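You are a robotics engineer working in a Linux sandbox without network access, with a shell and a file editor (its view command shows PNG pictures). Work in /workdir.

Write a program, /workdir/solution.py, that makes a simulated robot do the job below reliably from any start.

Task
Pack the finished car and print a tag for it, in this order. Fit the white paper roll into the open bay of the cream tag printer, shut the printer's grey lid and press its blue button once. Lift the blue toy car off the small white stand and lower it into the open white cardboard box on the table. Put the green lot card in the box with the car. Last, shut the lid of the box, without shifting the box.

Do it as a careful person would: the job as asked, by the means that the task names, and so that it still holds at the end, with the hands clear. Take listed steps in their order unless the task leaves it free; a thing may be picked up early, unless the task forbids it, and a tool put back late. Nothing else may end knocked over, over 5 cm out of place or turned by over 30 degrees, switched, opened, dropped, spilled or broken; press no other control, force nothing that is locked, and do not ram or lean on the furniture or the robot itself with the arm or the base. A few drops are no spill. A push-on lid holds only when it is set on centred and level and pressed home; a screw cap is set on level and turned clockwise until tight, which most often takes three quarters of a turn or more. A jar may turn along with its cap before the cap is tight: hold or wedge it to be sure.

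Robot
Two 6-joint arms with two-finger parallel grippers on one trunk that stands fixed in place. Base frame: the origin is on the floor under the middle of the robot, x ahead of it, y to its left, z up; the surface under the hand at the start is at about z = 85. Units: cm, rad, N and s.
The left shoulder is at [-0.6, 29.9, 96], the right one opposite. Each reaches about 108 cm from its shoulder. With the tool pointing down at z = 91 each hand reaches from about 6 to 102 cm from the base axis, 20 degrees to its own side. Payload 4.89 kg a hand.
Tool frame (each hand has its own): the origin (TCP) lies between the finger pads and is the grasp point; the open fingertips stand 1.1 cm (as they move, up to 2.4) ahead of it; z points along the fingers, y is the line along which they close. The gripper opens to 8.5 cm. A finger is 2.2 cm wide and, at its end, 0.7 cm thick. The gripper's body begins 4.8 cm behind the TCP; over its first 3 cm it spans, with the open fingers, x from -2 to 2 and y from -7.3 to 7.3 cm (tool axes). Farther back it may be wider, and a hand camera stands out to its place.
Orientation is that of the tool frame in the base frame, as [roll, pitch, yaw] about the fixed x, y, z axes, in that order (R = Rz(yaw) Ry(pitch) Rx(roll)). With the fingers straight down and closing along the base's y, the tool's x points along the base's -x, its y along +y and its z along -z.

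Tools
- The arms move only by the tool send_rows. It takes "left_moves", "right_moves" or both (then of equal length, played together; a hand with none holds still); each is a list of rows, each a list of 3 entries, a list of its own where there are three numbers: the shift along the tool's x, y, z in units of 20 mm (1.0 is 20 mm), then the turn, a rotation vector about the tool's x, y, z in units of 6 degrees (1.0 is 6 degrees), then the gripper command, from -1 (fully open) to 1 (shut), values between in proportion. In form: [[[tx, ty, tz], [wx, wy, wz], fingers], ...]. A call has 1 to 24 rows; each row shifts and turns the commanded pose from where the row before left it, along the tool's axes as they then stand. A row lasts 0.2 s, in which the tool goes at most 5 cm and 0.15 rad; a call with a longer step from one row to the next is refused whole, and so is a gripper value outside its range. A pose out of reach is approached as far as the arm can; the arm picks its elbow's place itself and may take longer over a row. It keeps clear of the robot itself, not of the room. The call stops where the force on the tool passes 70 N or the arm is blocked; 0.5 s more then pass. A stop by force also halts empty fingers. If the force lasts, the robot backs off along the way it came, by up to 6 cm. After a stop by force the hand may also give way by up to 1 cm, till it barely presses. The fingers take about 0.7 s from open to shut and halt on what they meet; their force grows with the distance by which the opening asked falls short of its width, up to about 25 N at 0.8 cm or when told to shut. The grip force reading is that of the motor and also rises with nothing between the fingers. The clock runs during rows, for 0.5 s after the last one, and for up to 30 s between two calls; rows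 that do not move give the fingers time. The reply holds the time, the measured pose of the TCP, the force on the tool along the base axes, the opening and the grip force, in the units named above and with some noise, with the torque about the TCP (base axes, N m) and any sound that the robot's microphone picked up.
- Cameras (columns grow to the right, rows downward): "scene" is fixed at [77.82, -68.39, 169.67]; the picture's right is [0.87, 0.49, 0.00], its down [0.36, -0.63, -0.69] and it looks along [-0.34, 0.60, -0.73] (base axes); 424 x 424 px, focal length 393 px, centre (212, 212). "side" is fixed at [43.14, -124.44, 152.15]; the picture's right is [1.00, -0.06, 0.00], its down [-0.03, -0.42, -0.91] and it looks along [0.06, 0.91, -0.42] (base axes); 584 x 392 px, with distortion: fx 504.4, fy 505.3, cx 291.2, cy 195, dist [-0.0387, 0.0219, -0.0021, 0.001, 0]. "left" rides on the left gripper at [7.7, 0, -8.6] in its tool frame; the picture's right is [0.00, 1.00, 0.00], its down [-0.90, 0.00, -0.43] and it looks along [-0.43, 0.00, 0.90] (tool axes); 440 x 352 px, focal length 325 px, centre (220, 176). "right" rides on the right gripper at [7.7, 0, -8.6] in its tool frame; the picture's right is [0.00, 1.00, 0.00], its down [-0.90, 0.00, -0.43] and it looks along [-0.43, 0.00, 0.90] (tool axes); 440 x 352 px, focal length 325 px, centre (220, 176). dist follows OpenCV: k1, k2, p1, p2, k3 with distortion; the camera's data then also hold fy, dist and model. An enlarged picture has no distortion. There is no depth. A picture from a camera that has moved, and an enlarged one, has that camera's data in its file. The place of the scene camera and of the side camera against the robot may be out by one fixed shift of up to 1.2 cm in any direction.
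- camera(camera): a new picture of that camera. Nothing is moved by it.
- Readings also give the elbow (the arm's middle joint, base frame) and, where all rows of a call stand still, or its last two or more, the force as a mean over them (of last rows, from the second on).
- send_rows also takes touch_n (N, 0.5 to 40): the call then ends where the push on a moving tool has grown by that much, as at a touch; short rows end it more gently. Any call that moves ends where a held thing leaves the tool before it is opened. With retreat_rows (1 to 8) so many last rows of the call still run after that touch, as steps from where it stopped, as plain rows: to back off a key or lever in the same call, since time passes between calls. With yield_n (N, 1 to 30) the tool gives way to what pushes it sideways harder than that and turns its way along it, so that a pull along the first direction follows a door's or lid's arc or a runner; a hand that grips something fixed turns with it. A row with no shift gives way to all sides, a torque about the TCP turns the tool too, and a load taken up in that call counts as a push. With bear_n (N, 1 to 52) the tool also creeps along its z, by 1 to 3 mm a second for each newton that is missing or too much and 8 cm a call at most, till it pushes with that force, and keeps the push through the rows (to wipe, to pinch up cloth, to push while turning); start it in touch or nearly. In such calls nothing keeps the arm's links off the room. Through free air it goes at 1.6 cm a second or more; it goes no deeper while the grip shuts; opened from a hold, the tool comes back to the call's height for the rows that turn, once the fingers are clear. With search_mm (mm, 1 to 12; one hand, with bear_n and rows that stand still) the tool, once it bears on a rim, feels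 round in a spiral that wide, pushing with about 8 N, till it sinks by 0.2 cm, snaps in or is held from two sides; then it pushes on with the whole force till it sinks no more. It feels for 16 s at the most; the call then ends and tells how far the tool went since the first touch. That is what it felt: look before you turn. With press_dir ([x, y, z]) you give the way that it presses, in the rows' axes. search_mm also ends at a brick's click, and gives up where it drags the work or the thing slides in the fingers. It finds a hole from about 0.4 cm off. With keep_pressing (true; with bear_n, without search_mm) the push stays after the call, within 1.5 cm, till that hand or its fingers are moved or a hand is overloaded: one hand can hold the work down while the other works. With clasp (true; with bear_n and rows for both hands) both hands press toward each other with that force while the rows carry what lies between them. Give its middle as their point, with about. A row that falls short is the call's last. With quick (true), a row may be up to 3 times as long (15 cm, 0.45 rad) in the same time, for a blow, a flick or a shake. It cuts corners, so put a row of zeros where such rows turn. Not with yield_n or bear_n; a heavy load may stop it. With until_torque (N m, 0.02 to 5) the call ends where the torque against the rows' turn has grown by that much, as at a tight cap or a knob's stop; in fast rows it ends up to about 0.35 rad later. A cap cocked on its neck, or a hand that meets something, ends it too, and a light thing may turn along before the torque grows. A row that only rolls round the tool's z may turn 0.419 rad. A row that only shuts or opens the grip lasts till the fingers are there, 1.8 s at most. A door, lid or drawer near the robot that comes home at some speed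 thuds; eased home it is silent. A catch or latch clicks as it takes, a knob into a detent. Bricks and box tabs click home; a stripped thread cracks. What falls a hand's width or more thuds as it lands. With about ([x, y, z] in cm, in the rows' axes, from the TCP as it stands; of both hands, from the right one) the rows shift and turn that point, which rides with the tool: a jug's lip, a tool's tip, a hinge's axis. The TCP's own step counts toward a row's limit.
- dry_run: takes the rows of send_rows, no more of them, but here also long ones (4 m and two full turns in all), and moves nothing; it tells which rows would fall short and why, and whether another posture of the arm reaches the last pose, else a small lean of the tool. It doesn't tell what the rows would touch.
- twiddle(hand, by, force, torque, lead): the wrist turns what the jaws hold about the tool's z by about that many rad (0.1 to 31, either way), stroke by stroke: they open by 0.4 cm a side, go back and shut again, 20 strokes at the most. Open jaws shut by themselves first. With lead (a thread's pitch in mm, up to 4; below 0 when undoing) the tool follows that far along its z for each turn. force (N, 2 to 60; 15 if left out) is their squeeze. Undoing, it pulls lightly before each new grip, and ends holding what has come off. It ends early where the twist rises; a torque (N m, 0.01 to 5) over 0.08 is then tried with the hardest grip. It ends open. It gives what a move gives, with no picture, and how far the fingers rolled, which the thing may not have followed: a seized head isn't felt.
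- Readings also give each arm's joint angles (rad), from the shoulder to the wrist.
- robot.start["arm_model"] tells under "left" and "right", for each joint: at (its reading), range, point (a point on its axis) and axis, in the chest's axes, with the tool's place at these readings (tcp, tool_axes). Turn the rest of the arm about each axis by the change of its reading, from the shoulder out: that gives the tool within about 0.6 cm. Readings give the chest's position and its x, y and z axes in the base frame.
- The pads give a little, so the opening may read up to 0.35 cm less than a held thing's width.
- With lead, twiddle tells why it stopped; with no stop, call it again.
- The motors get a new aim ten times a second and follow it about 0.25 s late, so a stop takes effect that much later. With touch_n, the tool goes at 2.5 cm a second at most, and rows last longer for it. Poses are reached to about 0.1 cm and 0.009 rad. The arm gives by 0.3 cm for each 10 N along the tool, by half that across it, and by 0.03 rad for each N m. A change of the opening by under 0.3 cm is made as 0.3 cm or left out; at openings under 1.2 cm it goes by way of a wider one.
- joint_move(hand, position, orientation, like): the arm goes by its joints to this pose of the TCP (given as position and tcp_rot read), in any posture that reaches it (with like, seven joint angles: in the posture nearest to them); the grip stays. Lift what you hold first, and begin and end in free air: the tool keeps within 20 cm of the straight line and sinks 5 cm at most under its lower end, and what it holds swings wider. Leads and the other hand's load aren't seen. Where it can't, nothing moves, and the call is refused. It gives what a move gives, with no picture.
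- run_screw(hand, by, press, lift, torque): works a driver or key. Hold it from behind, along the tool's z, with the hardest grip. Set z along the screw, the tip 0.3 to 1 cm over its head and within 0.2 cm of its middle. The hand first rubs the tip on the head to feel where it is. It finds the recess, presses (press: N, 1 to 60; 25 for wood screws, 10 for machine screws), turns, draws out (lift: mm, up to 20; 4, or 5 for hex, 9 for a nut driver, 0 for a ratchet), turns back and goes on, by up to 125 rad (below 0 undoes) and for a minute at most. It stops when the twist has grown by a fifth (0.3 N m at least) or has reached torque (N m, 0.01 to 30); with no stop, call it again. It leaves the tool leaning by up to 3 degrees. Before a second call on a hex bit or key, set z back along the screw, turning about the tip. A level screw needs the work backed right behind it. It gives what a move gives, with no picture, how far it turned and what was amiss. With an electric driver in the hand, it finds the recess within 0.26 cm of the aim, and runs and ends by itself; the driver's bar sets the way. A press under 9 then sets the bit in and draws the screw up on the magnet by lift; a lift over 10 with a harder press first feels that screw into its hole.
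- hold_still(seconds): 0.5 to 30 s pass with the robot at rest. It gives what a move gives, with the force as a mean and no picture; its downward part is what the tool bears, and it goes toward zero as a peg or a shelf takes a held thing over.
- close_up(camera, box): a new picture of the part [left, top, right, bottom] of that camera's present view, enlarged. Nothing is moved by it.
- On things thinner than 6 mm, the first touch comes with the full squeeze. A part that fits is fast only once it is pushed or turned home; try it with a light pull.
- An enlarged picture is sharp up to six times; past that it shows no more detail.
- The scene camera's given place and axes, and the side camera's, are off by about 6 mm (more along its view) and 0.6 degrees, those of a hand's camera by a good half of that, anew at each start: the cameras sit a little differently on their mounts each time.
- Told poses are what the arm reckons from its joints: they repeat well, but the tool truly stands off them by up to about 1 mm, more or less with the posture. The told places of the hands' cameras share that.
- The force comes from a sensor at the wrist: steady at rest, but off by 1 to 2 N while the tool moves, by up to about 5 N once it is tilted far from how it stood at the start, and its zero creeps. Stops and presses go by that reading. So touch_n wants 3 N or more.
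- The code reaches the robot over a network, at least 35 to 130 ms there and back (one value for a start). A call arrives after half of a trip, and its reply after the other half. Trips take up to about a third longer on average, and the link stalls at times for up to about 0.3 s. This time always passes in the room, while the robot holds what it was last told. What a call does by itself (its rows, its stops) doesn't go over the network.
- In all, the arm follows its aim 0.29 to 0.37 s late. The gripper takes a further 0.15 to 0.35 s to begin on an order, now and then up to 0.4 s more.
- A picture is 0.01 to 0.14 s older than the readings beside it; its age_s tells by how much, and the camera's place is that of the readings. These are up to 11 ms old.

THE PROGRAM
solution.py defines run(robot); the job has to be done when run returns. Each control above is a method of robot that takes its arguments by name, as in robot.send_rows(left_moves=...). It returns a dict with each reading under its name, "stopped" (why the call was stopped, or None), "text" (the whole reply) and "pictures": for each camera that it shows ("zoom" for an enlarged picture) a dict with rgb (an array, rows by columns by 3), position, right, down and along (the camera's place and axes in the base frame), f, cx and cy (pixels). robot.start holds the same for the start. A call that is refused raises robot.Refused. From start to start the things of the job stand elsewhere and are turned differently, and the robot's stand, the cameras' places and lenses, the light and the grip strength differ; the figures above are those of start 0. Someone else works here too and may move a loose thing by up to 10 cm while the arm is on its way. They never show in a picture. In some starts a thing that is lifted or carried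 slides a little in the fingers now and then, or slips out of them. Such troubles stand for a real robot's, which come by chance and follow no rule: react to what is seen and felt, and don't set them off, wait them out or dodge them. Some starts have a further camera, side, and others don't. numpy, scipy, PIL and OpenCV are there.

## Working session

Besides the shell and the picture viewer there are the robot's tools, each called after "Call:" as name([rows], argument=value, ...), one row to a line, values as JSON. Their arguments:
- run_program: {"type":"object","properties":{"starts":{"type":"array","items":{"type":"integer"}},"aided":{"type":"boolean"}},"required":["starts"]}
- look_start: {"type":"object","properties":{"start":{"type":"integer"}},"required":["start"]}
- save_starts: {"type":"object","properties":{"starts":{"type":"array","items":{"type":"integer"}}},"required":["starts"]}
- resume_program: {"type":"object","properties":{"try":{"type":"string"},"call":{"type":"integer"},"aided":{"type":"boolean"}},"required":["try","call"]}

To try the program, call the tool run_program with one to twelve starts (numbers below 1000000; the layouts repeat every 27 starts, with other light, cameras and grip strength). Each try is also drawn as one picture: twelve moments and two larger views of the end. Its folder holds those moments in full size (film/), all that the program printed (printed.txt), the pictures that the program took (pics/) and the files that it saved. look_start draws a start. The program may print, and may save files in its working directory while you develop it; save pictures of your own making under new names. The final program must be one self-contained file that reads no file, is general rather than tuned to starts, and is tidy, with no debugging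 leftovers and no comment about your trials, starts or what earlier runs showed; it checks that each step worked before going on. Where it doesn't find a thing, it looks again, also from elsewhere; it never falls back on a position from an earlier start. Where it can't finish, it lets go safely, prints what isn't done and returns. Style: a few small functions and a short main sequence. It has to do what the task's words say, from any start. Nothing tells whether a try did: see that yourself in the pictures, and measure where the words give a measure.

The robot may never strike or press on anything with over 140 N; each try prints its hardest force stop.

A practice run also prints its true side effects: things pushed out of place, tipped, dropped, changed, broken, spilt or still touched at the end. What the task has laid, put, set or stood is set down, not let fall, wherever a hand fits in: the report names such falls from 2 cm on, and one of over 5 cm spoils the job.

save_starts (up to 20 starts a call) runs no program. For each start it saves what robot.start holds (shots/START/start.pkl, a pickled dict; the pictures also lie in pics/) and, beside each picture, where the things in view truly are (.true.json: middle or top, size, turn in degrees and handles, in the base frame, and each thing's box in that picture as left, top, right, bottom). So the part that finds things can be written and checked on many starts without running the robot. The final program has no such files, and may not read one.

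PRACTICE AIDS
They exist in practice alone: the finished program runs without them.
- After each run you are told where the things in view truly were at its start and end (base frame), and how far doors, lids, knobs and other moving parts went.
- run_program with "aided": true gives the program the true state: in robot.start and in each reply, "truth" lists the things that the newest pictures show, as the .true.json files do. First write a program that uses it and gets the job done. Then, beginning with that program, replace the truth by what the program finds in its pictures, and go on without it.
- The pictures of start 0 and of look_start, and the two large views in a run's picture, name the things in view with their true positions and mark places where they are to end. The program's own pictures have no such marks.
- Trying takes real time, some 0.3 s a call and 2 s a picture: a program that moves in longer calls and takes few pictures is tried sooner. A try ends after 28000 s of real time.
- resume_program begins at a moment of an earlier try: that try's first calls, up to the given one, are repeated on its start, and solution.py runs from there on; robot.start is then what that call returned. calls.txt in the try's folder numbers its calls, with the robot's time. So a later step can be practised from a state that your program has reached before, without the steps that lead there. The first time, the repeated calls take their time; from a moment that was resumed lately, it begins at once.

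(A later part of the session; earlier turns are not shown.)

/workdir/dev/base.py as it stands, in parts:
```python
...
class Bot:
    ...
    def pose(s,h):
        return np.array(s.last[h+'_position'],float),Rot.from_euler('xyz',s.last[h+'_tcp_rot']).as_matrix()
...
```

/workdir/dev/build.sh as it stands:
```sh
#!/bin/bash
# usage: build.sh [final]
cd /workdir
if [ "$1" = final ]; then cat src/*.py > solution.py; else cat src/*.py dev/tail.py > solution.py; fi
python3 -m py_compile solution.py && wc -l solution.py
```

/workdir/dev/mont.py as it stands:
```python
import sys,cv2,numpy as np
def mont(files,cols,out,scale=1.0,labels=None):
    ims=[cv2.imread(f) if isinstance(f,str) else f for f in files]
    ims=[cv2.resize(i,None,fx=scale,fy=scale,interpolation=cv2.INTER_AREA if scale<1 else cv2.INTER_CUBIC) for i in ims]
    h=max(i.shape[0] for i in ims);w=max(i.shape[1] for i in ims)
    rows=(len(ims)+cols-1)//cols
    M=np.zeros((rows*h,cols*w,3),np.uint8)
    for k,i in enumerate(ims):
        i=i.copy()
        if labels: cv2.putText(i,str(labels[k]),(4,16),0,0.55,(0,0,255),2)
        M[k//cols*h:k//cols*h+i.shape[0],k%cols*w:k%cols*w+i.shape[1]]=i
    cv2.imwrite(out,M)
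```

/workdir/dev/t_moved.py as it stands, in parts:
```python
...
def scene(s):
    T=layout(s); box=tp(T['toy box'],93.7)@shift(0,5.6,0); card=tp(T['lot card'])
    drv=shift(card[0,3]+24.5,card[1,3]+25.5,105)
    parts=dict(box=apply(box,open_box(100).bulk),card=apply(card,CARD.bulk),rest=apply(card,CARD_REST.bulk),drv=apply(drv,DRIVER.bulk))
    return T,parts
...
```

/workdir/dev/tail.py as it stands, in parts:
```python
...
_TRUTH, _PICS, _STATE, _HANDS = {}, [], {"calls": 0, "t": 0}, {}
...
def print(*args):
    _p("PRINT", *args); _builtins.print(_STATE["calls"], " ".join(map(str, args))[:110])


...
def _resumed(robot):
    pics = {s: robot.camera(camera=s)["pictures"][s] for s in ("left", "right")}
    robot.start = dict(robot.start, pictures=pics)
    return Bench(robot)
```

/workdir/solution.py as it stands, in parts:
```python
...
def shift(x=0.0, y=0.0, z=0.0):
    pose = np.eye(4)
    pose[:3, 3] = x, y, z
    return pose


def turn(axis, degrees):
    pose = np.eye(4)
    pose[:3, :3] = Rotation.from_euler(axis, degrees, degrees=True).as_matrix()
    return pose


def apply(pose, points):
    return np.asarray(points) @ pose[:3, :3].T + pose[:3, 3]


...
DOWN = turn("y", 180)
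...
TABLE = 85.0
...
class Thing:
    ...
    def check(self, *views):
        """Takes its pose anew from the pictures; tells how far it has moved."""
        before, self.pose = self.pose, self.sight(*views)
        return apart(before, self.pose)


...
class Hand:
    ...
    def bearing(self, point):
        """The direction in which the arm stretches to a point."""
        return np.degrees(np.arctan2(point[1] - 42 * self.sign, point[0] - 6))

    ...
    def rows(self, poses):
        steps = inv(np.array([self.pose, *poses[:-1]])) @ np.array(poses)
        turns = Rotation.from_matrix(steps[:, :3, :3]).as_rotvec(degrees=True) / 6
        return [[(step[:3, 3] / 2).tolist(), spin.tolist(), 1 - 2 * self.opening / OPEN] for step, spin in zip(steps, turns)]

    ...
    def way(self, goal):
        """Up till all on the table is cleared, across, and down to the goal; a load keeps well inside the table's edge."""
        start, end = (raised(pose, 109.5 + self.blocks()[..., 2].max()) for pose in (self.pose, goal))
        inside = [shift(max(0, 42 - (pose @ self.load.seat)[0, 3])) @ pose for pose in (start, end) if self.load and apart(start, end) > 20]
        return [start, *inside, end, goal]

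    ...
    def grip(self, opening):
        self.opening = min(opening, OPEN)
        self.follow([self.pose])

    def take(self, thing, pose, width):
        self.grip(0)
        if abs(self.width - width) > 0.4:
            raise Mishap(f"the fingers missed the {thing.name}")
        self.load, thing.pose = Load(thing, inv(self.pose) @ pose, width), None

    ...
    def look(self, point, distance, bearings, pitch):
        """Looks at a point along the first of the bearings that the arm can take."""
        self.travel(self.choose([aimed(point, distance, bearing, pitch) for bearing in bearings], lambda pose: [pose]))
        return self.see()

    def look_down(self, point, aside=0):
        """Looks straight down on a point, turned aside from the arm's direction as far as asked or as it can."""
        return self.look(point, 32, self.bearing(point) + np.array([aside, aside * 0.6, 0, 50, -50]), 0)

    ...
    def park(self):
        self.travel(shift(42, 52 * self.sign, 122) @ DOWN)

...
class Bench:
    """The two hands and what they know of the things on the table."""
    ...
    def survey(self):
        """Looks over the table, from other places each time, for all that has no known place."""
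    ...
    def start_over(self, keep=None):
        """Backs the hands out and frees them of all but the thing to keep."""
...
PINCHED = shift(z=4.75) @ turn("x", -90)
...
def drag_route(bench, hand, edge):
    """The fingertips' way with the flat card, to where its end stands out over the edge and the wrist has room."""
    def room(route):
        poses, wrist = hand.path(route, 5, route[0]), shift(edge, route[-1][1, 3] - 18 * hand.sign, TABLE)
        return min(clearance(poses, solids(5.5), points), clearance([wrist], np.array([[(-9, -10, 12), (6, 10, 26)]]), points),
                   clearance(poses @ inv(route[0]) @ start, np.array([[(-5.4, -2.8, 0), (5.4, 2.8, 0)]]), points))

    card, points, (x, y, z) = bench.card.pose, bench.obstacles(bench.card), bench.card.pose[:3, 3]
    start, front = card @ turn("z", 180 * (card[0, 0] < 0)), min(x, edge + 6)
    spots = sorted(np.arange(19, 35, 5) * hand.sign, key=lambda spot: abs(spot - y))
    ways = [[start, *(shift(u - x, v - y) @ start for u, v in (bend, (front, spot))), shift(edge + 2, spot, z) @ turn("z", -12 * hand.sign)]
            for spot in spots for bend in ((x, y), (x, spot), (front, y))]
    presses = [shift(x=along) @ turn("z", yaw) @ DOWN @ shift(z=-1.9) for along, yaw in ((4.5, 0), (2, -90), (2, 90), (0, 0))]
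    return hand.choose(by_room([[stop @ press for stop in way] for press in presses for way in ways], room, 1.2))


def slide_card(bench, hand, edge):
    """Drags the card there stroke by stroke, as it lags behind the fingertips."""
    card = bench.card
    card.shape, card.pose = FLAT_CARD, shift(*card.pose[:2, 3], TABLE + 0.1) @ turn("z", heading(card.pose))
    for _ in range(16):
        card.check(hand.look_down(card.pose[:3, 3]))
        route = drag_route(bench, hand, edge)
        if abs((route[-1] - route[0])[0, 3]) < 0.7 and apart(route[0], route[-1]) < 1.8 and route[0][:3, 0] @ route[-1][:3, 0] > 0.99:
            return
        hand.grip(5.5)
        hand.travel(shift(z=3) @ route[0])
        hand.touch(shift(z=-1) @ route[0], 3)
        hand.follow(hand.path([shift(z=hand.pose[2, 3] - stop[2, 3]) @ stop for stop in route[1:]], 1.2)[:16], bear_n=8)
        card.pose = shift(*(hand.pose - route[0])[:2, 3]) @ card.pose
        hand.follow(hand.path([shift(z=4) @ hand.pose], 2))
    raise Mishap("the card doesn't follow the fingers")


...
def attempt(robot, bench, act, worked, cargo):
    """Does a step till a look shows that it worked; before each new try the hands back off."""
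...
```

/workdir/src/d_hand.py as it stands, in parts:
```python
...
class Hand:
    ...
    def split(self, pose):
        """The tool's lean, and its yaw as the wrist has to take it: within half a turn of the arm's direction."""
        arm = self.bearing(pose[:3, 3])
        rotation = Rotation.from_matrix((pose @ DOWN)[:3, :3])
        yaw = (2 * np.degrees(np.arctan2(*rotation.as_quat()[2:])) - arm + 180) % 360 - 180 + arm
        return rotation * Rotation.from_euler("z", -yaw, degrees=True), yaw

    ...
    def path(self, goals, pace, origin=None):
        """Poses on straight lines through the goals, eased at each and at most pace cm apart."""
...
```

```bash
cd /workdir && python3 - <<'E'
import sys,glob,cv2,re
sys.path.insert(0,'dev')
from mont import mont
ims,labs=[],[]
for d in '045_start1','045_start23','045_start68','045_start8':
    L=open(f'runs/{d}/log.txt').read().split('\n')
    i=[k for k,l in enumerate(L) if 'INJECTED' in l][0]
    print(d,[l[:130] for l in L[i-3:i+14] if 'lot card' in l or 'share' in l])
    fs=sorted(glob.glob(f'runs/{d}/pics/*left.png'))
    ims.append(cv2.resize(cv2.imread(fs[-1 if d!='045_start8' else -2]),(360,288))); labs.append(d)
for s in 0,3,9,12:
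    f=glob.glob(f'shots/{s}/pics/*side.png') or glob.glob(f'shots/{s}/pics/*scene.png')
    ims.append(cv2.resize(cv2.imread(f[0]),(360,288))); labs.append(str(s))
mont(ims,4,'view/m1.png',1,labs)
E
```

```text
045_start1 ['[139] t=301.5 SEAT lot card right [ 0.08 -0.05  5.21] z 102.4 tilt 21 w 0.05 ', '[144] t=314.4 SEAT lot card right [ 1.95 -6.7  20.25] z 93.1 tilt 160 w 1.61 SLID', '[146] t=321.3 TRUTH lot card [35.0, 7.8, 92.9] by 44.6 yaw -28.0 tilt 163 now None', '[155] share green 0.355', '[160] t=351.6 TRUTH lot card [35.0, 8.2, 92.9] by 0.4 yaw -30.0 tilt 165 now None', '[162] t=354.6 TRUTH lot card [35.1, 8.4, 93.1] by 0.3 yaw -32.0 tilt 173 now None']
045_start23 ['[140] t=289.0 SEAT lot card right [0.09 0.   5.1 ] z 102.3 tilt 20 w 0.04 ', '[146] t=302.9 SEAT lot card right [-1.31  3.53 26.01] z 92.0 tilt 66 w 1.6 SLID', '[148] t=309.4 TRUTH lot card [43.5, 7.5, 92.0] by 44.6 yaw 61.0 tilt 66 now None', '[157] share green 0.166', '[162] t=337.5 TRUTH lot card [42.9, 7.8, 91.8] by 0.7 yaw 53.0 tilt 58 now None']
045_start68 ['[144] t=304.1 SEAT lot card right [ 0.09 -0.01  5.01] z 102.3 tilt 21 w 0.04 ', '[149] t=317.0 SEAT lot card right [ 8.89  3.34 28.44] z 89.5 tilt 38 w 1.6 SLID', '[151] t=323.9 TRUTH lot card [34.7, 3.6, 89.5] by 35.7 yaw 112.0 tilt 38 now None', '[160] share green 0.0']
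045_start8 ['[138] t=297.4 TRUTH lot card [38.6, -36.9, 92.1] by 0.5 yaw -90.0 tilt 21 now None', '[139] t=300.1 SEAT lot card right [-0.21  0.01  4.71] z 102.1 tilt 21 w 0.04 ', '[144] t=313.4 SEAT lot card right [-6.73 10.89 28.62] z 88.9 tilt 115 w 1.6 SLID', '[146] t=320.7 TRUTH lot card [37.8, 16.4, 88.9] by 53.4 yaw 90.0 tilt 115 now None', '[155] share green 0.139', '[167] share pale 1.0', '[167] share blue 0.0']
```

View /workdir/view/m1.png

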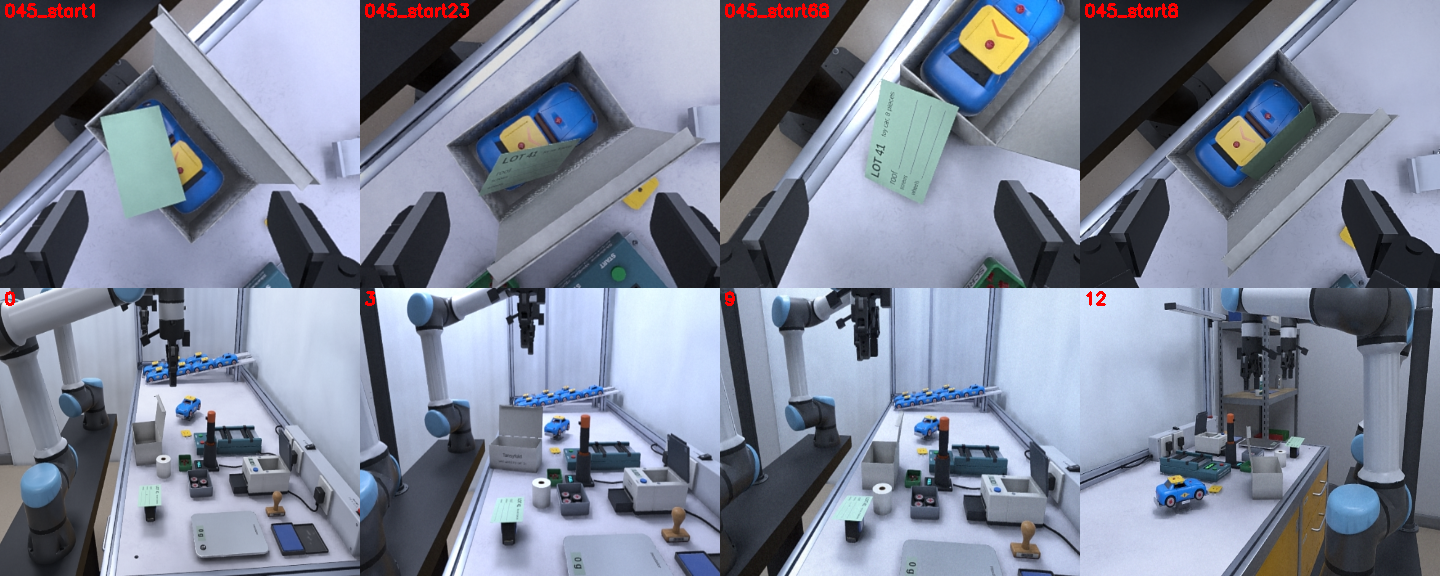

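```bash
cd /workdir && rm -rf old/src061 && cp -r src old/src061 && f=$(grep -l "^def pinch" src/*.py) && echo $f && python3 - "$f" <<'E'
import sys
p=sys.argv[1]; s=open(p).read()
def rep(a,b):
    global s
    assert s.count(a)==1,(a,s.count(a)); s=s.replace(a,b)
rep('''    pads = card.pose @ side @ shift(along, 1.9, rise) @ turn("x", slope - 90) @ DOWN @ shift(z=-2.4)
    grasp = pads @ turn("z", 90 + 90 * hand.sign)
''','''    grasp = card.pose @ side @ shift(along, 1.9, rise) @ turn("x", slope - 90) @ DOWN @ shift(z=-2.4)
''')
rep('hand.take(card, pads @ PINCHED','hand.take(card, grasp @ PINCHED')
rep('bench.left if middle[1] > 0 else bench.right)','bench.left if middle[1] > bench.box.pose[1, 3] else bench.right)')
rep('route[-1][1, 3] - 18 * hand.sign, TABLE)','route[-1][1, 3] + 18, TABLE)')
rep('spots = sorted(np.arange(19, 35, 5) * hand.sign, key=','spots = sorted(PINCH_SPOTS[hand.side], key=')
rep('turn("z", -12 * hand.sign)]','turn("z", 12)]')
rep('side = turn("z", 180 * (card.pose[1, 1] * hand.sign > 0))','side = turn("z", 180 * (card.pose[1, 1] < 0))')
rep('pinches it there, reaching outward along the edge.','pinches it there, reaching along the edge from the left.')
rep('''PINCHED = shift(z=4.75) @ turn("x", -90)
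''','''PINCHED = shift(z=4.75) @ turn("x", -90)
# The places (y) along the table's front edge at which an arm can lay its fingers along that edge.
PINCH_SPOTS = {"left": (39, 44, 49), "right": (-19, -24, -29, -34)}
''')
open(p,'w').write(s)
E
diff -r old/src061 src; cat > dev/exp_flat3.py <<'E'


def _run(robot):
    robot.start = robot.send_rows(left_moves=[[[0, 0, 0], [0, 0, 0], -1]] * 8, right_moves=[[[0, 0, 0], [0, 0, 0], -1]] * 8)
    bench = _resumed(robot)
    bench.loose = [t for t in bench.loose if t not in (bench.roll, bench.car)]
    bench.start_over()
    bench.survey()
    tape = _TRUTH["tape measure"]["centre"]
    [t for t in bench.loose if "rest" in t.name][0].pose = shift(*tape[:2], 91.7) @ turn("z", 90)
    for act, worked, cargo in (pack_card, card_is_in, bench.card), (shut_box, box_is_shut, None):
        print(act.__name__, attempt(robot, bench, act, worked, cargo))
    bench.start_over()
E
dev/build.sh >/dev/null && cat dev/exp_flat3.py >> solution.py
```

```text
src/f_steps.py
diff -r old/src061/f_steps.py src/f_steps.py
231a232,233
> # The places (y) along the table's front edge at which an arm can lay its fingers along that edge.
> PINCH_SPOTS = {"left": (39, 44, 49), "right": (-19, -24, -29, -34)}
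236,237c238
<     pads = card.pose @ side @ shift(along, 1.9, rise) @ turn("x", slope - 90) @ DOWN @ shift(z=-2.4)
<     grasp = pads @ turn("z", 90 + 90 * hand.sign)
---
>     grasp = card.pose @ side @ shift(along, 1.9, rise) @ turn("x", slope - 90) @ DOWN @ shift(z=-2.4)
244c245
<     hand.take(card, pads @ PINCHED @ shift(x=along), 0)
---
>     hand.take(card, grasp @ PINCHED @ shift(x=along), 0)
252c253
<         return fetch_flat_card(bench, bench.left if middle[1] > 0 else bench.right)
---
>         return fetch_flat_card(bench, bench.left if middle[1] > bench.box.pose[1, 3] else bench.right)
272c273
<         poses, wrist = hand.path(route, 5, route[0]), shift(edge, route[-1][1, 3] - 18 * hand.sign, TABLE)
---
>         poses, wrist = hand.path(route, 5, route[0]), shift(edge, route[-1][1, 3] + 18, TABLE)
278,279c279,280
<     spots = sorted(np.arange(19, 35, 5) * hand.sign, key=lambda spot: abs(spot - y))
<     ways = [[start, *(shift(u - x, v - y) @ start for u, v in (bend, (front, spot))), shift(edge + 2, spot, z) @ turn("z", -12 * hand.sign)]
---
>     spots = sorted(PINCH_SPOTS[hand.side], key=lambda spot: abs(spot - y))
>     ways = [[start, *(shift(u - x, v - y) @ start for u, v in (bend, (front, spot))), shift(edge + 2, spot, z) @ turn("z", 12)]
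304c305
<     """Slides the card out over the table's front edge and pinches it there, reaching outward along the edge."""
---
>     """Slides the card out over the table's front edge and pinches it there, reaching along the edge from the left."""
307c308
<     side = turn("z", 180 * (card.pose[1, 1] * hand.sign > 0))
---
>     side = turn("z", 180 * (card.pose[1, 1] < 0))
```

Call:
resume_program(try="025_start22", call=258, aided=true)

```text
start 22: the program ran to its end; ended at 1203 s after 353 calls; force stops 0; side effects: none; picture: runs/063_start22/film.png
truly, at the start (base frame, cm): tag roll middle [35.9, -18.5, 88.0], turned 50.0 degrees; printer lid middle [89.1, -30.5, 98.4], turned to 80.0 degrees (shut 0.0, open 105.0); print button middle [77.5, -33.9, 93.5], slid to -0.0 (shut 0.0, open 0.3); toy car middle [58.7, 29.2, 91.5], turned -35.0 degrees; toy box middle [38.1, 2.2, 89.3], turned 10.0 degrees; lot card middle [39.0, -42.0, 91.7], turned -90.0 degrees; box lid middle [36.9, 8.7, 99.8], turned to 100.0 degrees (shut 0.0, open 150.0); direction switch middle [61.6, -16.5, 103.9], slid to -0.5 (shut -0.5, open 0.5); tape measure middle [39.0, -42.0, 88.3], turned -90.0 degrees; cordless screwdriver middle [63.5, -16.5, 97.5], turned -90.0 degrees; spare wheel middle [55.7, -30.3, 86.0], turned -47.0 degrees; parts tray middle [57.5, -29.5, 86.8], turned -88.0 degrees; spare wheel middle [55.8, -26.5, 86.0], turned -82.0 degrees; spare wheel middle [59.1, -32.2, 86.0], turned -71.0 degrees; spare wheel middle [59.3, -28.1, 86.0], turned -58.0 degrees; front right wheel middle [52.9, 27.3, 89.7], turned to 0.0 degrees (shut 0.0, open 360.0)
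truly, at the end (base frame, cm): tag roll middle [84.2, -30.5, 89.2], turned -179.0 degrees; printer lid middle [85.1, -30.5, 93.9], turned to -0.0 degrees (shut 0.0, open 105.0); print button middle [77.5, -33.9, 93.5], slid to -0.0 (shut 0.0, open 0.3); toy car middle [40.0, 2.1, 88.9], turned -85.0 degrees; toy box middle [38.7, 2.5, 89.3], turned 5.0 degrees; lot card middle [27.6, 38.9, 85.0], turned 10.0 degrees; box lid middle [38.8, 1.9, 93.6], turned to -0.0 degrees (shut 0.0, open 150.0); tape measure middle [39.0, -42.0, 88.3], turned -90.0 degrees; bench scale tare button middle [54.9, -59.0, 86.9], slid to -0.0 (shut 0.0, open 0.2); bench scale middle [63.5, -53.5, 85.9], turned -90.0 degrees; spare wheel middle [55.7, -30.3, 86.0], turned -47.0 degrees; direction switch middle [61.6, -16.5, 103.9], slid to -0.5 (shut -0.5, open 0.5); car roof middle [43.2, 86.1, 93.3], turned -90.0 degrees; spare wheel middle [59.1, -32.2, 86.0], turned -71.0 degrees
truly, parts that move: printer lid turns from 0 (shut) to 105 (open) degrees: 80 at the start, -0 to 80 on the way, -0 at the end; print button slides from 0 (shut) to 3 (open) mm: -0 at the start, -0 to -0 on the way, -0 at the end; box lid turns from 0 (shut) to 150 (open) degrees: 100 at the start, -0 to 107.3 on the way, -0 at the end; direction switch slides from -5 (shut) to 5 (open) mm: -5 at the start, -5 to -5 on the way, -5 at the end; front right wheel turns from 0 (shut) to 360 (open) degrees: 0 at the start, -51.2 to 0.1 on the way, -51.2 at the end; bench scale tare button slides from 0 (shut) to 2 (open) mm: -0 at the start, -0 to -0 on the way, -0 at the end; rear left wheel turns from 0 (shut) to 360 (open) degrees: 0.1 at the start, 0.1 to 0.3 on the way, 0.1 at the end; start button slides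 from 0 (shut) to 3 (open) mm: -0 at the start, -0 to -0 on the way, -0 at the end
85 Trouble: the left hand didn't get through: out of reach
105 Trouble: the card slipped out of the fingers
158 Trouble: the left hand didn't get through: out of reach
222 Trouble: the left hand didn't get through: out of reach
250 Trouble: the left hand didn't get through: out of reach
278 Trouble: the left hand didn't get through: out of reach
306 Trouble: the left hand didn't get through: out of reach
334 Trouble: the left hand didn't get through: out of reach
334 pack_card False
347 shut_box True
```

```bash
cd /workdir && cp solution.py /tmp/t.py; cp old/final059.py solution.py; grep -v "check (other\|BOXMEAN\|find " runs/063_start22/log.txt | cut -c1-250 | sed -n 1,48p
```

```text
[1] t=529.2 TRUTH lot card [41.5, 56.2, 85.0] by 32.4 yaw 0.0 tilt 180 now None
[1] t=529.2 send_rows stopped= ['heard: thud'] w=8.51,8.51
[34] == pack_card t 567.1 cpu 6.6
[50] room 36 of 36 32.43
[54] t=617.3 send_rows stopped=stopped in row 11 (left hand): TOUCH [] w=5.52,8.51
[54] touch short 0.97
[55] t=621.2 TRUTH lot card [33.0, 50.6, 85.0] by 10.2 yaw -2.0 tilt 180 now None
[59] room 36 of 36 32.08
[63] t=636.3 send_rows stopped=stopped in row 11 (left hand): TOUCH [] w=5.52,8.51
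[63] touch short 0.97
[64] t=639.0 TRUTH lot card [28.4, 49.3, 85.0] by 4.8 yaw 8.0 tilt 180 now None
[68] room 36 of 36 34.19
[72] t=653.5 send_rows stopped=stopped in row 11 (left hand): TOUCH [] w=5.52,8.51
[72] touch short 0.98
[73] t=655.0 TRUTH lot card [27.7, 49.0, 85.0] by 0.8 yaw 11.0 tilt 180 now None
[77] room 36 of 36 34.59
[84] t=676.3 TRUTH lot card [27.8, 48.6, 86.1] by 1.2 yaw 13.0 tilt 166 now None
[85] t=677.8 SEAT lot card left [-4.74  0.75  4.84] z 89.4 tilt 152 w 0.21 
[85] SHORT ["left hand out of reach, approached as far as the arm can: row 4 (row 4: the arm would meet the robot's body; short by 0.9 cm and 0.0 rad)"]
[85] PRINT Trouble: the left hand didn't get through: out of reach
[89] t=683.1 SEAT lot card left [-4.86  0.02  4.92] z 91.7 tilt 166 w 0.05 SLID
[90] t=688.6 SEAT lot card left [-5.45  0.02  4.04] z 117.1 tilt 144 w 0.05 SLID
[96] t=701.6 SEAT lot card left [-5.3  -0.08  4.66] z 111.4 tilt 90 w 0.05 SLID
[97] t=702.9 TRUTH toy car [40.0, 2.1, 88.9] by 2.1 yaw -85.0 tilt 0 now None
[97] t=702.9 TRUTH toy box [38.7, 2.5, 89.3] by 0.8 yaw 6.0 tilt 0 now None
[97] t=702.9 SEAT lot card left [-5.64  0.06  3.84] z 108.7 tilt 88 w 0.05 SLID
[97] t=702.9 TRUTH box lid [38.0, 9.8, 99.6] by 1.6 yaw None tilt None now 107.3
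[100] t=708.7 SEAT lot card left [-5.63  0.06  4.19] z 113.7 tilt 90 w 0.05 SLID
[105] t=722.8 SEAT lot card left [-10.41  -5.82  34.11] z 87.3 tilt 19 w 0.0 SLID
[105] t=722.8 send_rows stopped=stopped in row 7 (left hand): the held thing left the tool ['heard: thud'] w=0.0,8.51
[105] PRINT Trouble: the card slipped out of the fingers
[106] t=725.1 TRUTH lot card [51.6, 36.3, 87.3] by 26.8 yaw -12.0 tilt 18 now None
[115] share green 0.0
[155] room 36 of 36 18.28
[158] t=812.1 TRUTH lot card [51.3, 36.5, 88.4] by 1.2 yaw -13.0 tilt 14 now None
[158] PRINT Trouble: the left hand didn't get through: out of reach
[159] t=814.3 TRUTH lot card [51.6, 36.7, 87.9] by 0.6 yaw -18.0 tilt 22 now None
[160] t=816.4 TRUTH lot card [52.3, 37.4, 85.2] by 2.9 yaw -8.0 tilt 1 now None
[182] room 36 of 36 19.08
[186] t=869.4 send_rows stopped=stopped in row 10 (left hand): TOUCH [] w=5.47,8.51
[186] touch short 1.2
[187] t=873.4 TRUTH lot card [43.3, 38.1, 85.0] by 9.0 yaw -8.0 tilt 0 now None
[191] room 36 of 36 18.98
[195] t=888.0 send_rows stopped=stopped in row 11 (left hand): TOUCH [] w=5.52,8.51
[195] touch short 0.96
[196] t=891.9 TRUTH lot card [33.3, 38.9, 85.0] by 10.0 yaw -10.0 tilt 0 now None
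[200] room 36 of 36 19.76
[204] t=906.1 send_rows stopped=stopped in row 11 (left hand): TOUCH [] w=5.52,8.51
```

```bash
cd /workdir && grep "SHORT\|DRY\|Trouble" runs/063_start22/log.txt | cut -c1-230 | sed -n 3,14p; awk -F'[][]' '$2>=204 && $2<=223' runs/063_start22/log.txt | grep -v find | cut -c1-160; sed -n 77,86p runs/063_start22/calls.txt | head -0; ls runs/063_start22/film | head -20 | tr '\n' ' '
```

```text
[105] PRINT Trouble: the card slipped out of the fingers
[158] PRINT Trouble: the left hand didn't get through: out of reach
[221] SHORT ["left hand out of reach, approached as far as the arm can: row 24 (row 24: the arm would meet the robot's body; short by 2.5 cm and 0.0 rad)"]
[222] SHORT ["left hand out of reach, approached as far as the arm can: row 1 (row 1: the arm would meet the robot's body; short by 3.6 cm and 0.0 rad)"]
[222] PRINT Trouble: the left hand didn't get through: out of reach
[249] SHORT ["left hand out of reach, approached as far as the arm can: row 23 (row 23: the arm would meet the robot's body; short by 0.4 cm and 0.0 rad)"]
[250] SHORT ["left hand out of reach, approached as far as the arm can: row 1 (row 1: the arm would meet the robot's body; short by 3.6 cm and 0.0 rad)"]
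[250] PRINT Trouble: the left hand didn't get through: out of reach
[277] SHORT ["left hand out of reach, approached as far as the arm can: row 23 (row 23: the arm would meet the robot's body; short by 0.5 cm and 0.0 rad)"]
[278] SHORT ["left hand out of reach, approached as far as the arm can: row 1 (row 1: the arm would meet the robot's body; short by 3.6 cm and 0.0 rad)"]
[278] PRINT Trouble: the left hand didn't get through: out of reach
[305] SHORT ["left hand out of reach, approached as far as the arm can: row 23 (row 23: the arm would meet the robot's body; short by 0.4 cm and 0.0 rad)"]
[204] t=906.1 send_rows stopped=stopped in row 11 (left hand): TOUCH [] w=5.52,8.51
[204] touch short 0.99
[205] t=908.8 TRUTH lot card [28.6, 39.1, 85.0] by 4.7 yaw 4.0 tilt 0 now None
[209] check (other 0.00) card q 0.73 at [28.37 39.26 85.1 ] 4 err [-0.13  0.07  0.1 ] 0.3
[209] room 36 of 36 22.48
[213] t=923.3 send_rows stopped=stopped in row 11 (left hand): TOUCH [] w=5.52,8.51
[213] touch short 0.98
[214] t=924.9 TRUTH lot card [27.6, 38.9, 85.0] by 1.0 yaw 10.0 tilt 0 now None
[218] check (other 0.00) card q 0.78 at [27.44 39.04 85.1 ] 10 err [-0.13  0.16  0.1 ] -0.3
[218] room 36 of 36 22.65
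[221] SHORT ["left hand out of reach, approached as far as the arm can: row 24 (row 24: the arm would meet the robot's body; short by 2.5 cm and 0.0 rad)"]
[222] SHORT ["left hand out of reach, approached as far as the arm can: row 1 (row 1: the arm would meet the robot's body; short by 3.6 cm and 0.0 rad)"]
[222] PRINT Trouble: the left hand didn't get through: out of reach
00_521s.png 01_551s.png 02_617s.png 03_651s.png 04_725s.png 05_763s.png 06_849s.png 07_897s.png 08_997s.png 09_1051s.png 10_1168s.png 11_1203s.png 
```

View /workdir/runs/063_start22/film.png

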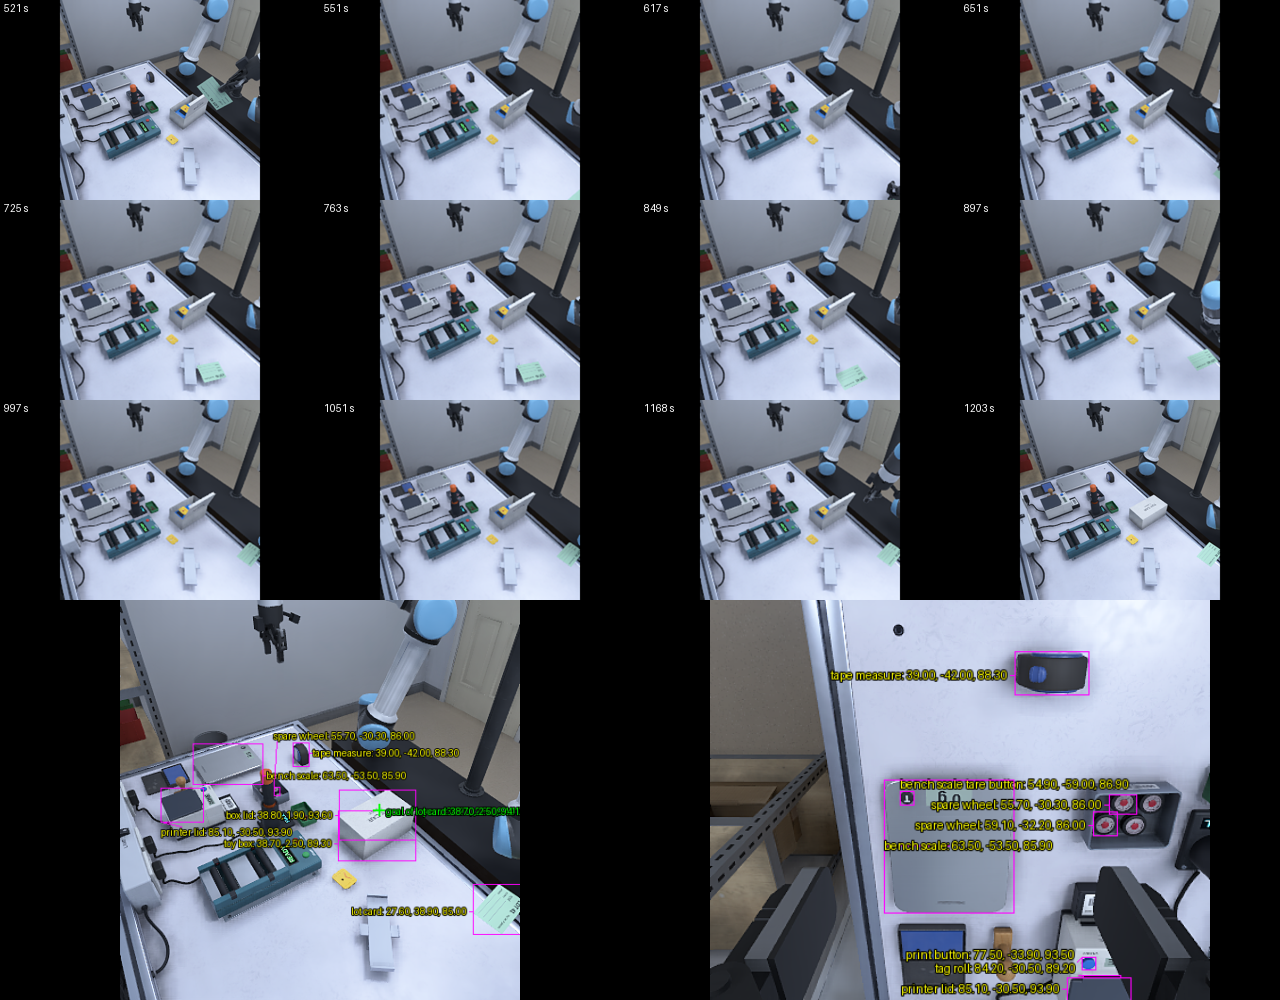

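```bash
cd /workdir && dev/build.sh >/dev/null && cat >> solution.py <<'E'


def _run(robot):
    bench = Bench(robot)
    hand = bench.left
    hand.grip(6)
    hand.park()
    def ok(route):
        poses = hand.path(hand.way(route[0]) + route[1:], 30)
        a = hand.path(hand.way(route[0]), 30); b = hand.path(route[1:], 2, route[0])
        poses = a[::-(len(a) // 10 + 1)][::-1] + b[::-(len(b) // 14 + 1)][::-1]
        return int("every row is in reach" in robot.dry_run(left_moves=hand.rows(poses))["text"])
    for edge in 25, 30:
        for skew in 12, 2:
            out = []
            for spot in range(39, 70, 5):
                card = shift(edge + 2, spot, 85.1) @ turn("z", skew)
                border = card @ shift(y=3.8)
                grasp = card @ shift((edge - 2.8 - border[0, 3]) / border[0, 0], 1.9, 1.7) @ turn("x", 14 - 90) @ DOWN @ shift(z=-2.4)
                base = [grasp @ shift(z=-6), grasp]
                out.append(f"{spot}:{ok(base)}{ok(base + [shift(z=10) @ grasp])}{ok(base + [shift(x=5, z=10) @ grasp])}")
            print(edge, skew, *out)
E
```

```text
(no output)
```

Call:
run_program(starts=[22], aided=true)

```text
start 22: the program ran to its end; ended at 10 s after 88 calls; force stops 0; side effects: none; picture: runs/064_start22/film.png
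truly, at the start (base frame, cm): tag roll middle [35.9, -18.5, 88.0], turned 50.0 degrees; printer lid middle [89.1, -30.5, 98.4], turned to 80.0 degrees (shut 0.0, open 105.0); print button middle [77.5, -33.9, 93.5], slid to -0.0 (shut 0.0, open 0.3); toy car middle [58.7, 29.2, 91.5], turned -35.0 degrees; toy box middle [38.1, 2.2, 89.3], turned 10.0 degrees; lot card middle [39.0, -42.0, 91.7], turned -90.0 degrees; box lid middle [36.9, 8.7, 99.8], turned to 100.0 degrees (shut 0.0, open 150.0); direction switch middle [61.6, -16.5, 103.9], slid to -0.5 (shut -0.5, open 0.5); tape measure middle [39.0, -42.0, 88.3], turned -90.0 degrees; cordless screwdriver middle [63.5, -16.5, 97.5], turned -90.0 degrees; spare wheel middle [55.7, -30.3, 86.0], turned -47.0 degrees; parts tray middle [57.5, -29.5, 86.8], turned -88.0 degrees; spare wheel middle [55.8, -26.5, 86.0], turned -82.0 degrees; spare wheel middle [59.1, -32.2, 86.0], turned -71.0 degrees; spare wheel middle [59.3, -28.1, 86.0], turned -58.0 degrees; front right wheel middle [52.9, 27.3, 89.7], turned to 0.0 degrees (shut 0.0, open 360.0)
truly, at the end (base frame, cm): tag roll middle [35.9, -18.5, 88.0], turned 50.0 degrees; printer lid middle [89.1, -30.5, 98.4], turned to 80.0 degrees (shut 0.0, open 105.0); print button middle [77.5, -33.9, 93.5], slid to -0.0 (shut 0.0, open 0.3); toy car middle [58.7, 29.2, 91.5], turned -35.0 degrees; toy box middle [38.1, 2.2, 89.3], turned 10.0 degrees; lot card middle [39.0, -42.0, 91.7], turned -90.0 degrees; box lid middle [36.9, 8.7, 99.8], turned to 100.0 degrees (shut 0.0, open 150.0); direction switch middle [61.6, -16.5, 103.9], slid to -0.5 (shut -0.5, open 0.5); tape measure middle [39.0, -42.0, 88.3], turned -90.0 degrees; cordless screwdriver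 middle [63.5, -16.5, 97.5], turned -90.0 degrees; spare wheel middle [55.7, -30.3, 86.0], turned -47.0 degrees; car roof middle [59.7, 30.6, 94.1], turned -35.0 degrees; parts tray middle [57.5, -29.5, 86.8], turned -88.0 degrees; spare wheel middle [55.8, -26.5, 86.0], turned -82.0 degrees; rear right wheel middle [58.6, 35.5, 89.7], turned to 0.0 degrees (shut 0.0, open 360.0); spare wheel middle [59.1, -32.2, 86.0], turned -71.0 degrees
truly, parts that move: printer lid turns from 0 (shut) to 105 (open) degrees: 80 at the start, 80 to 80 on the way, 80 at the end; print button slides from 0 (shut) to 3 (open) mm: -0 at the start, -0 to -0 on the way, -0 at the end; box lid turns from 0 (shut) to 150 (open) degrees: 100 at the start, 100 to 100 on the way, 100 at the end; direction switch slides from -5 (shut) to 5 (open) mm: -5 at the start, -5 to -5 on the way, -5 at the end; front right wheel turns from 0 (shut) to 360 (open) degrees: 0 at the start, 0 to 0 on the way, 0 at the end; rear right wheel turns from 0 (shut) to 360 (open) degrees: 0 at the start, 0 to 0 on the way, 0 at the end
25 25 12 39:000 44:000 49:100 54:111 59:111 64:111 69:111
46 25 2 39:000 44:000 49:111 54:111 59:111 64:111 69:111
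67 30 12 39:000 44:101 49:111 54:111 59:111 64:111 69:111
88 30 2 39:101 44:111 49:111 54:111 59:111 64:111 69:111
```

```bash
cd /workdir && python3 - <<'E'
import glob
def rep(a,b):
    hits=[p for p in glob.glob('src/*.py') if a in open(p).read()]
    assert len(hits)==1,(a,hits); s=open(hits[0]).read(); assert s.count(a)==1; open(hits[0],'w').write(s.replace(a,b))
rep('"left": (39, 44, 49)','"left": (56, 60)')
rep('return self.look(point, 32, self.bearing(point)','return self.look(point, 39 if self.load else 32, self.bearing(point)')
E
dev/build.sh >/dev/null && cat dev/exp_flat3.py >> solution.py
```

```text
(no output)
```

Call:
resume_program(try="025_start22", call=258, aided=true)

```text
start 22: the program ran to its end; ended at 1348 s after 420 calls; force stops 0; side effects: none; picture: runs/065_start22/film.png
truly, at the start (base frame, cm): tag roll middle [35.9, -18.5, 88.0], turned 50.0 degrees; printer lid middle [89.1, -30.5, 98.4], turned to 80.0 degrees (shut 0.0, open 105.0); print button middle [77.5, -33.9, 93.5], slid to -0.0 (shut 0.0, open 0.3); toy car middle [58.7, 29.2, 91.5], turned -35.0 degrees; toy box middle [38.1, 2.2, 89.3], turned 10.0 degrees; lot card middle [39.0, -42.0, 91.7], turned -90.0 degrees; box lid middle [36.9, 8.7, 99.8], turned to 100.0 degrees (shut 0.0, open 150.0); direction switch middle [61.6, -16.5, 103.9], slid to -0.5 (shut -0.5, open 0.5); tape measure middle [39.0, -42.0, 88.3], turned -90.0 degrees; cordless screwdriver middle [63.5, -16.5, 97.5], turned -90.0 degrees; spare wheel middle [55.7, -30.3, 86.0], turned -47.0 degrees; parts tray middle [57.5, -29.5, 86.8], turned -88.0 degrees; spare wheel middle [55.8, -26.5, 86.0], turned -82.0 degrees; spare wheel middle [59.1, -32.2, 86.0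], turned -71.0 degrees; spare wheel middle [59.3, -28.1, 86.0], turned -58.0 degrees; front right wheel middle [52.9, 27.3, 89.7], turned to 0.0 degrees (shut 0.0, open 360.0)
truly, at the end (base frame, cm): tag roll middle [84.2, -30.5, 89.2], turned -179.0 degrees; printer lid middle [85.1, -30.5, 93.9], turned to -0.0 degrees (shut 0.0, open 105.0); print button middle [77.5, -33.9, 93.5], slid to -0.0 (shut 0.0, open 0.3); toy car middle [38.0, 1.4, 88.9], turned -80.0 degrees; toy box middle [38.2, 1.9, 89.3], turned 10.0 degrees; lot card middle [45.1, 12.7, 85.0], turned 8.0 degrees; box lid middle [36.4, 12.6, 96.9], turned to 150.0 degrees (shut 0.0, open 150.0); tape measure middle [39.0, -42.0, 88.3], turned -90.0 degrees; bench scale tare button middle [54.9, -59.0, 86.9], slid to -0.0 (shut 0.0, open 0.2); bench scale middle [63.5, -53.5, 85.9], turned -90.0 degrees; spare wheel middle [55.7, -30.3, 86.0], turned -47.0 degrees; direction switch middle [61.6, -16.5, 103.9], slid to -0.5 (shut -0.5, open 0.5); car roof middle [43.2, 86.1, 93.3], turned -90.0 degrees; spare wheel middle [59.1, -32.2, 86.0], turned -71.0 degrees
truly, parts that move: printer lid turns from 0 (shut) to 105 (open) degrees: 80 at the start, -0 to 80 on the way, -0 at the end; print button slides from 0 (shut) to 3 (open) mm: -0 at the start, -0 to -0 on the way, -0 at the end; box lid turns from 0 (shut) to 150 (open) degrees: 100 at the start, 100 to 150 on the way, 150 at the end; direction switch slides from -5 (shut) to 5 (open) mm: -5 at the start, -5 to -5 on the way, -5 at the end; front right wheel turns from 0 (shut) to 360 (open) degrees: 0 at the start, 0 to 0.1 on the way, 0.1 at the end; bench scale tare button slides from 0 (shut) to 2 (open) mm: -0 at the start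, -0 to -0 on the way, -0 at the end; rear left wheel turns from 0 (shut) to 360 (open) degrees: 0.1 at the start, 0.1 to 0.3 on the way, 0.1 at the end; start button slides from 0 (shut) to 3 (open) mm: -0 at the start, -0 to -0 on the way, -0 at the end
88 Trouble: the card slipped out of the fingers
138 Trouble: the left hand has no way to get there
162 Trouble: the left hand has no way to get there
186 Trouble: the left hand has no way to get there
210 Trouble: the left hand has no way to get there
234 Trouble: the left hand has no way to get there
258 Trouble: the left hand has no way to get there
282 Trouble: the left hand has no way to get there
282 pack_card False
286 Trouble: the left hand didn't get through: stopped in row 14 (left hand): the force on the tool changed by as 
414 shut_box False
```

```bash
cd /workdir && cp old/final059.py solution.py; awk -F'[][]' '$2>=68 && $2<=138' runs/065_start22/log.txt | grep -v "find \|check (other" | cut -c1-190; awk -F'[][]' '$2>=282 && $2<=305' runs/065_start22/log.txt | grep -v "find " | cut -c1-170
```

```text
[68] room 24 of 24 41.31
[72] t=653.6 send_rows stopped=stopped in row 11 (left hand): TOUCH [] w=5.52,8.51
[72] touch short 0.99
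[73] t=655.2 TRUTH lot card [27.5, 56.0, 85.0] by 0.7 yaw 11.0 tilt 180 now None
[77] room 24 of 24 41.37
[84] t=677.0 TRUTH lot card [27.7, 55.5, 86.2] by 1.3 yaw 13.0 tilt 166 now None
[85] t=679.5 SEAT lot card left [-4.66  0.02  4.85] z 96.2 tilt 166 w 0.05 
[88] t=687.9 SEAT lot card left [-6.84  1.46 33.14] z 85.0 tilt 0 w 0.0 SLID
[88] t=687.9 send_rows stopped=stopped in row 11 (left hand): the held thing left the tool ['heard: thud'] w=0.0,8.51
[88] PRINT Trouble: the card slipped out of the fingers
[89] t=692.0 TRUTH lot card [45.1, 12.7, 85.0] by 46.2 yaw 8.0 tilt 0 now None
[98] BOXMEAN1 lid 101.0 true 100.8 box q 0.00 at [37.23  7.38 93.7 ] 9 err [-0.01 -0.03 -0.  ] -0.7
[98] share green 0.0
[107] BOXMEAN2 lid 101.0 true 100.8 box q 0.00 at [37.2   7.28 93.7 ] 9 err [-0.05 -0.13 -0.  ] -0.6
[138] room 0 of 24 None
[138] PRINT Trouble: the left hand has no way to get there
[282] check (other 0.00) card q 0.71 at [45.08 12.79 85.1 ] -172 err [-0.01  0.09  0.1 ] -0.3
[282] room 0 of 24 None
[282] PRINT Trouble: the left hand has no way to get there
[282] PRINT pack_card False
[282] == shut_box t 1054.2 cpu 24.1
[282] room 2 of 2 12.12
[284] t=1057.3 TRUTH box lid [36.8, 9.8, 99.4] by 1.4 yaw None tilt None now 113.4
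[286] t=1065.0 send_rows stopped=stopped in row 14 (left hand): TOUCH [] w=0.0,8.51
[286] PRINT Trouble: the left hand didn't get through: stopped in row 14 (left hand): the force on the tool changed by as much as was asked; the commanded pose now lies o
[287] t=1066.5 TRUTH box lid [36.8, 10.1, 99.3] by 0.3 yaw None tilt None now 116.7
[288] t=1068.6 TRUTH box lid [36.4, 12.6, 96.9] by 3.5 yaw None tilt None now 150.0
[294] room 2 of 2 12.12
[301] touch short 0.08
```

```bash
cd /workdir && python3 - <<'E'
import glob
def rep(a,b):
    hits=[p for p in glob.glob('src/*.py') if a in open(p).read()]
    assert len(hits)==1,(a,hits); s=open(hits[0]).read(); assert s.count(a)==1; open(hits[0],'w').write(s.replace(a,b))
rep('card.check(hand.look_down(card.pose[:3, 3]))','card.check(hand.look_down(apply(card.pose, (0, 0, 4))))')
rep('''    presses = [shift(x=along) @ turn("z", yaw) @ DOWN @ shift(z=-1.9) for along, yaw in ((4.5, 0), (2, -90), (2, 90), (0, 0))]
''','''    presses = [shift(x=along) @ turn("z", yaw) @ turn("y", -lean) @ DOWN @ shift(z=-1.9)
               for lean in (0, 25) for along, yaw in ((4.5, 0), (2, -90), (2, 90), (0, 0))]
''')
E
python3 - <<'E'
p='/workdir/dev/exp_flat3.py'; s=open(p).read()
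s=s.replace("        print(act.__name__, attempt(robot, bench, act, worked, cargo))\n","        good = attempt(robot, bench, act, worked, cargo); print(act.__name__, good)\n        if not good: break\n")
open(p,'w').write(s)
E
dev/build.sh >/dev/null && cat dev/exp_flat3.py >> solution.py; wc -l runs/065_start22/calls.txt; sed -n 344,348p runs/065_start22/calls.txt
```

```text
678 runs/065_start22/calls.txt
344 679.6 s dry_run
345 685.1 s send_rows
346 687.9 s send_rows
347 692.0 s send_rows
348 693.7 s send_rows
```

Call:
resume_program(try="065_start22", call=347, aided=true)

```text
start 22: the program ran to its end; ended at 956 s after 137 calls; force stops 0; side effects: card was dropped, not set down; picture: runs/066_start22/film.png
truly, at the start (base frame, cm): tag roll middle [35.9, -18.5, 88.0], turned 50.0 degrees; printer lid middle [89.1, -30.5, 98.4], turned to 80.0 degrees (shut 0.0, open 105.0); print button middle [77.5, -33.9, 93.5], slid to -0.0 (shut 0.0, open 0.3); toy car middle [58.7, 29.2, 91.5], turned -35.0 degrees; toy box middle [38.1, 2.2, 89.3], turned 10.0 degrees; lot card middle [39.0, -42.0, 91.7], turned -90.0 degrees; box lid middle [36.9, 8.7, 99.8], turned to 100.0 degrees (shut 0.0, open 150.0); direction switch middle [61.6, -16.5, 103.9], slid to -0.5 (shut -0.5, open 0.5); tape measure middle [39.0, -42.0, 88.3], turned -90.0 degrees; cordless screwdriver middle [63.5, -16.5, 97.5], turned -90.0 degrees; spare wheel middle [55.7, -30.3, 86.0], turned -47.0 degrees; parts tray middle [57.5, -29.5, 86.8], turned -88.0 degrees; spare wheel middle [55.8, -26.5, 86.0], turned -82.0 degrees; spare wheel middle [59.1, -32.2, 86.0], turned -71.0 degrees; spare wheel middle [59.3, -28.1, 86.0], turned -58.0 degrees; front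 right wheel middle [52.9, 27.3, 89.7], turned to 0.0 degrees (shut 0.0, open 360.0)
truly, at the end (base frame, cm): tag roll middle [84.2, -30.5, 89.2], turned -179.0 degrees; printer lid middle [85.1, -30.5, 93.9], turned to -0.0 degrees (shut 0.0, open 105.0); print button middle [77.5, -33.9, 93.5], slid to -0.0 (shut 0.0, open 0.3); toy car middle [38.0, 1.4, 88.9], turned -80.0 degrees; toy box middle [38.2, 1.9, 89.3], turned 10.0 degrees; box lid middle [38.3, 1.3, 93.6], turned to -0.0 degrees (shut 0.0, open 150.0); tape measure middle [39.0, -42.0, 88.3], turned -90.0 degrees; bench scale tare button middle [54.9, -59.0, 86.9], slid to -0.0 (shut 0.0, open 0.2); bench scale middle [63.5, -53.5, 85.9], turned -90.0 degrees; spare wheel middle [55.7, -30.3, 86.0], turned -47.0 degrees; direction switch middle [61.6, -16.5, 103.9], slid to -0.5 (shut -0.5, open 0.5); spare wheel middle [59.1, -32.2, 86.0], turned -71.0 degrees; car roof middle [43.2, 86.1, 93.3], turned -90.0 degrees
truly, parts that move: printer lid turns from 0 (shut) to 105 (open) degrees: 80 at the start, -0 to 80 on the way, -0 at the end; print button slides from 0 (shut) to 3 (open) mm: -0 at the start, -0 to -0 on the way, -0 at the end; box lid turns from 0 (shut) to 150 (open) degrees: 100 at the start, -0 to 100.8 on the way, -0 at the end; direction switch slides from -5 (shut) to 5 (open) mm: -5 at the start, -5 to -5 on the way, -5 at the end; front right wheel turns from 0 (shut) to 360 (open) degrees: 0 at the start, 0 to 0.1 on the way, 0.1 at the end; bench scale tare button slides from 0 (shut) to 2 (open) mm: -0 at the start, -0 to -0 on the way, -0 at the end; start button slides from 0 (shut) to 3 (open) mm: -0 at the start, -0 to -0 on the way, -0 at the end; stop button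 slides from 0 (shut) to 3 (open) mm: -0 at the start, -0 to -0 on the way, -0 at the end
119 pack_card True
131 shut_box True
```

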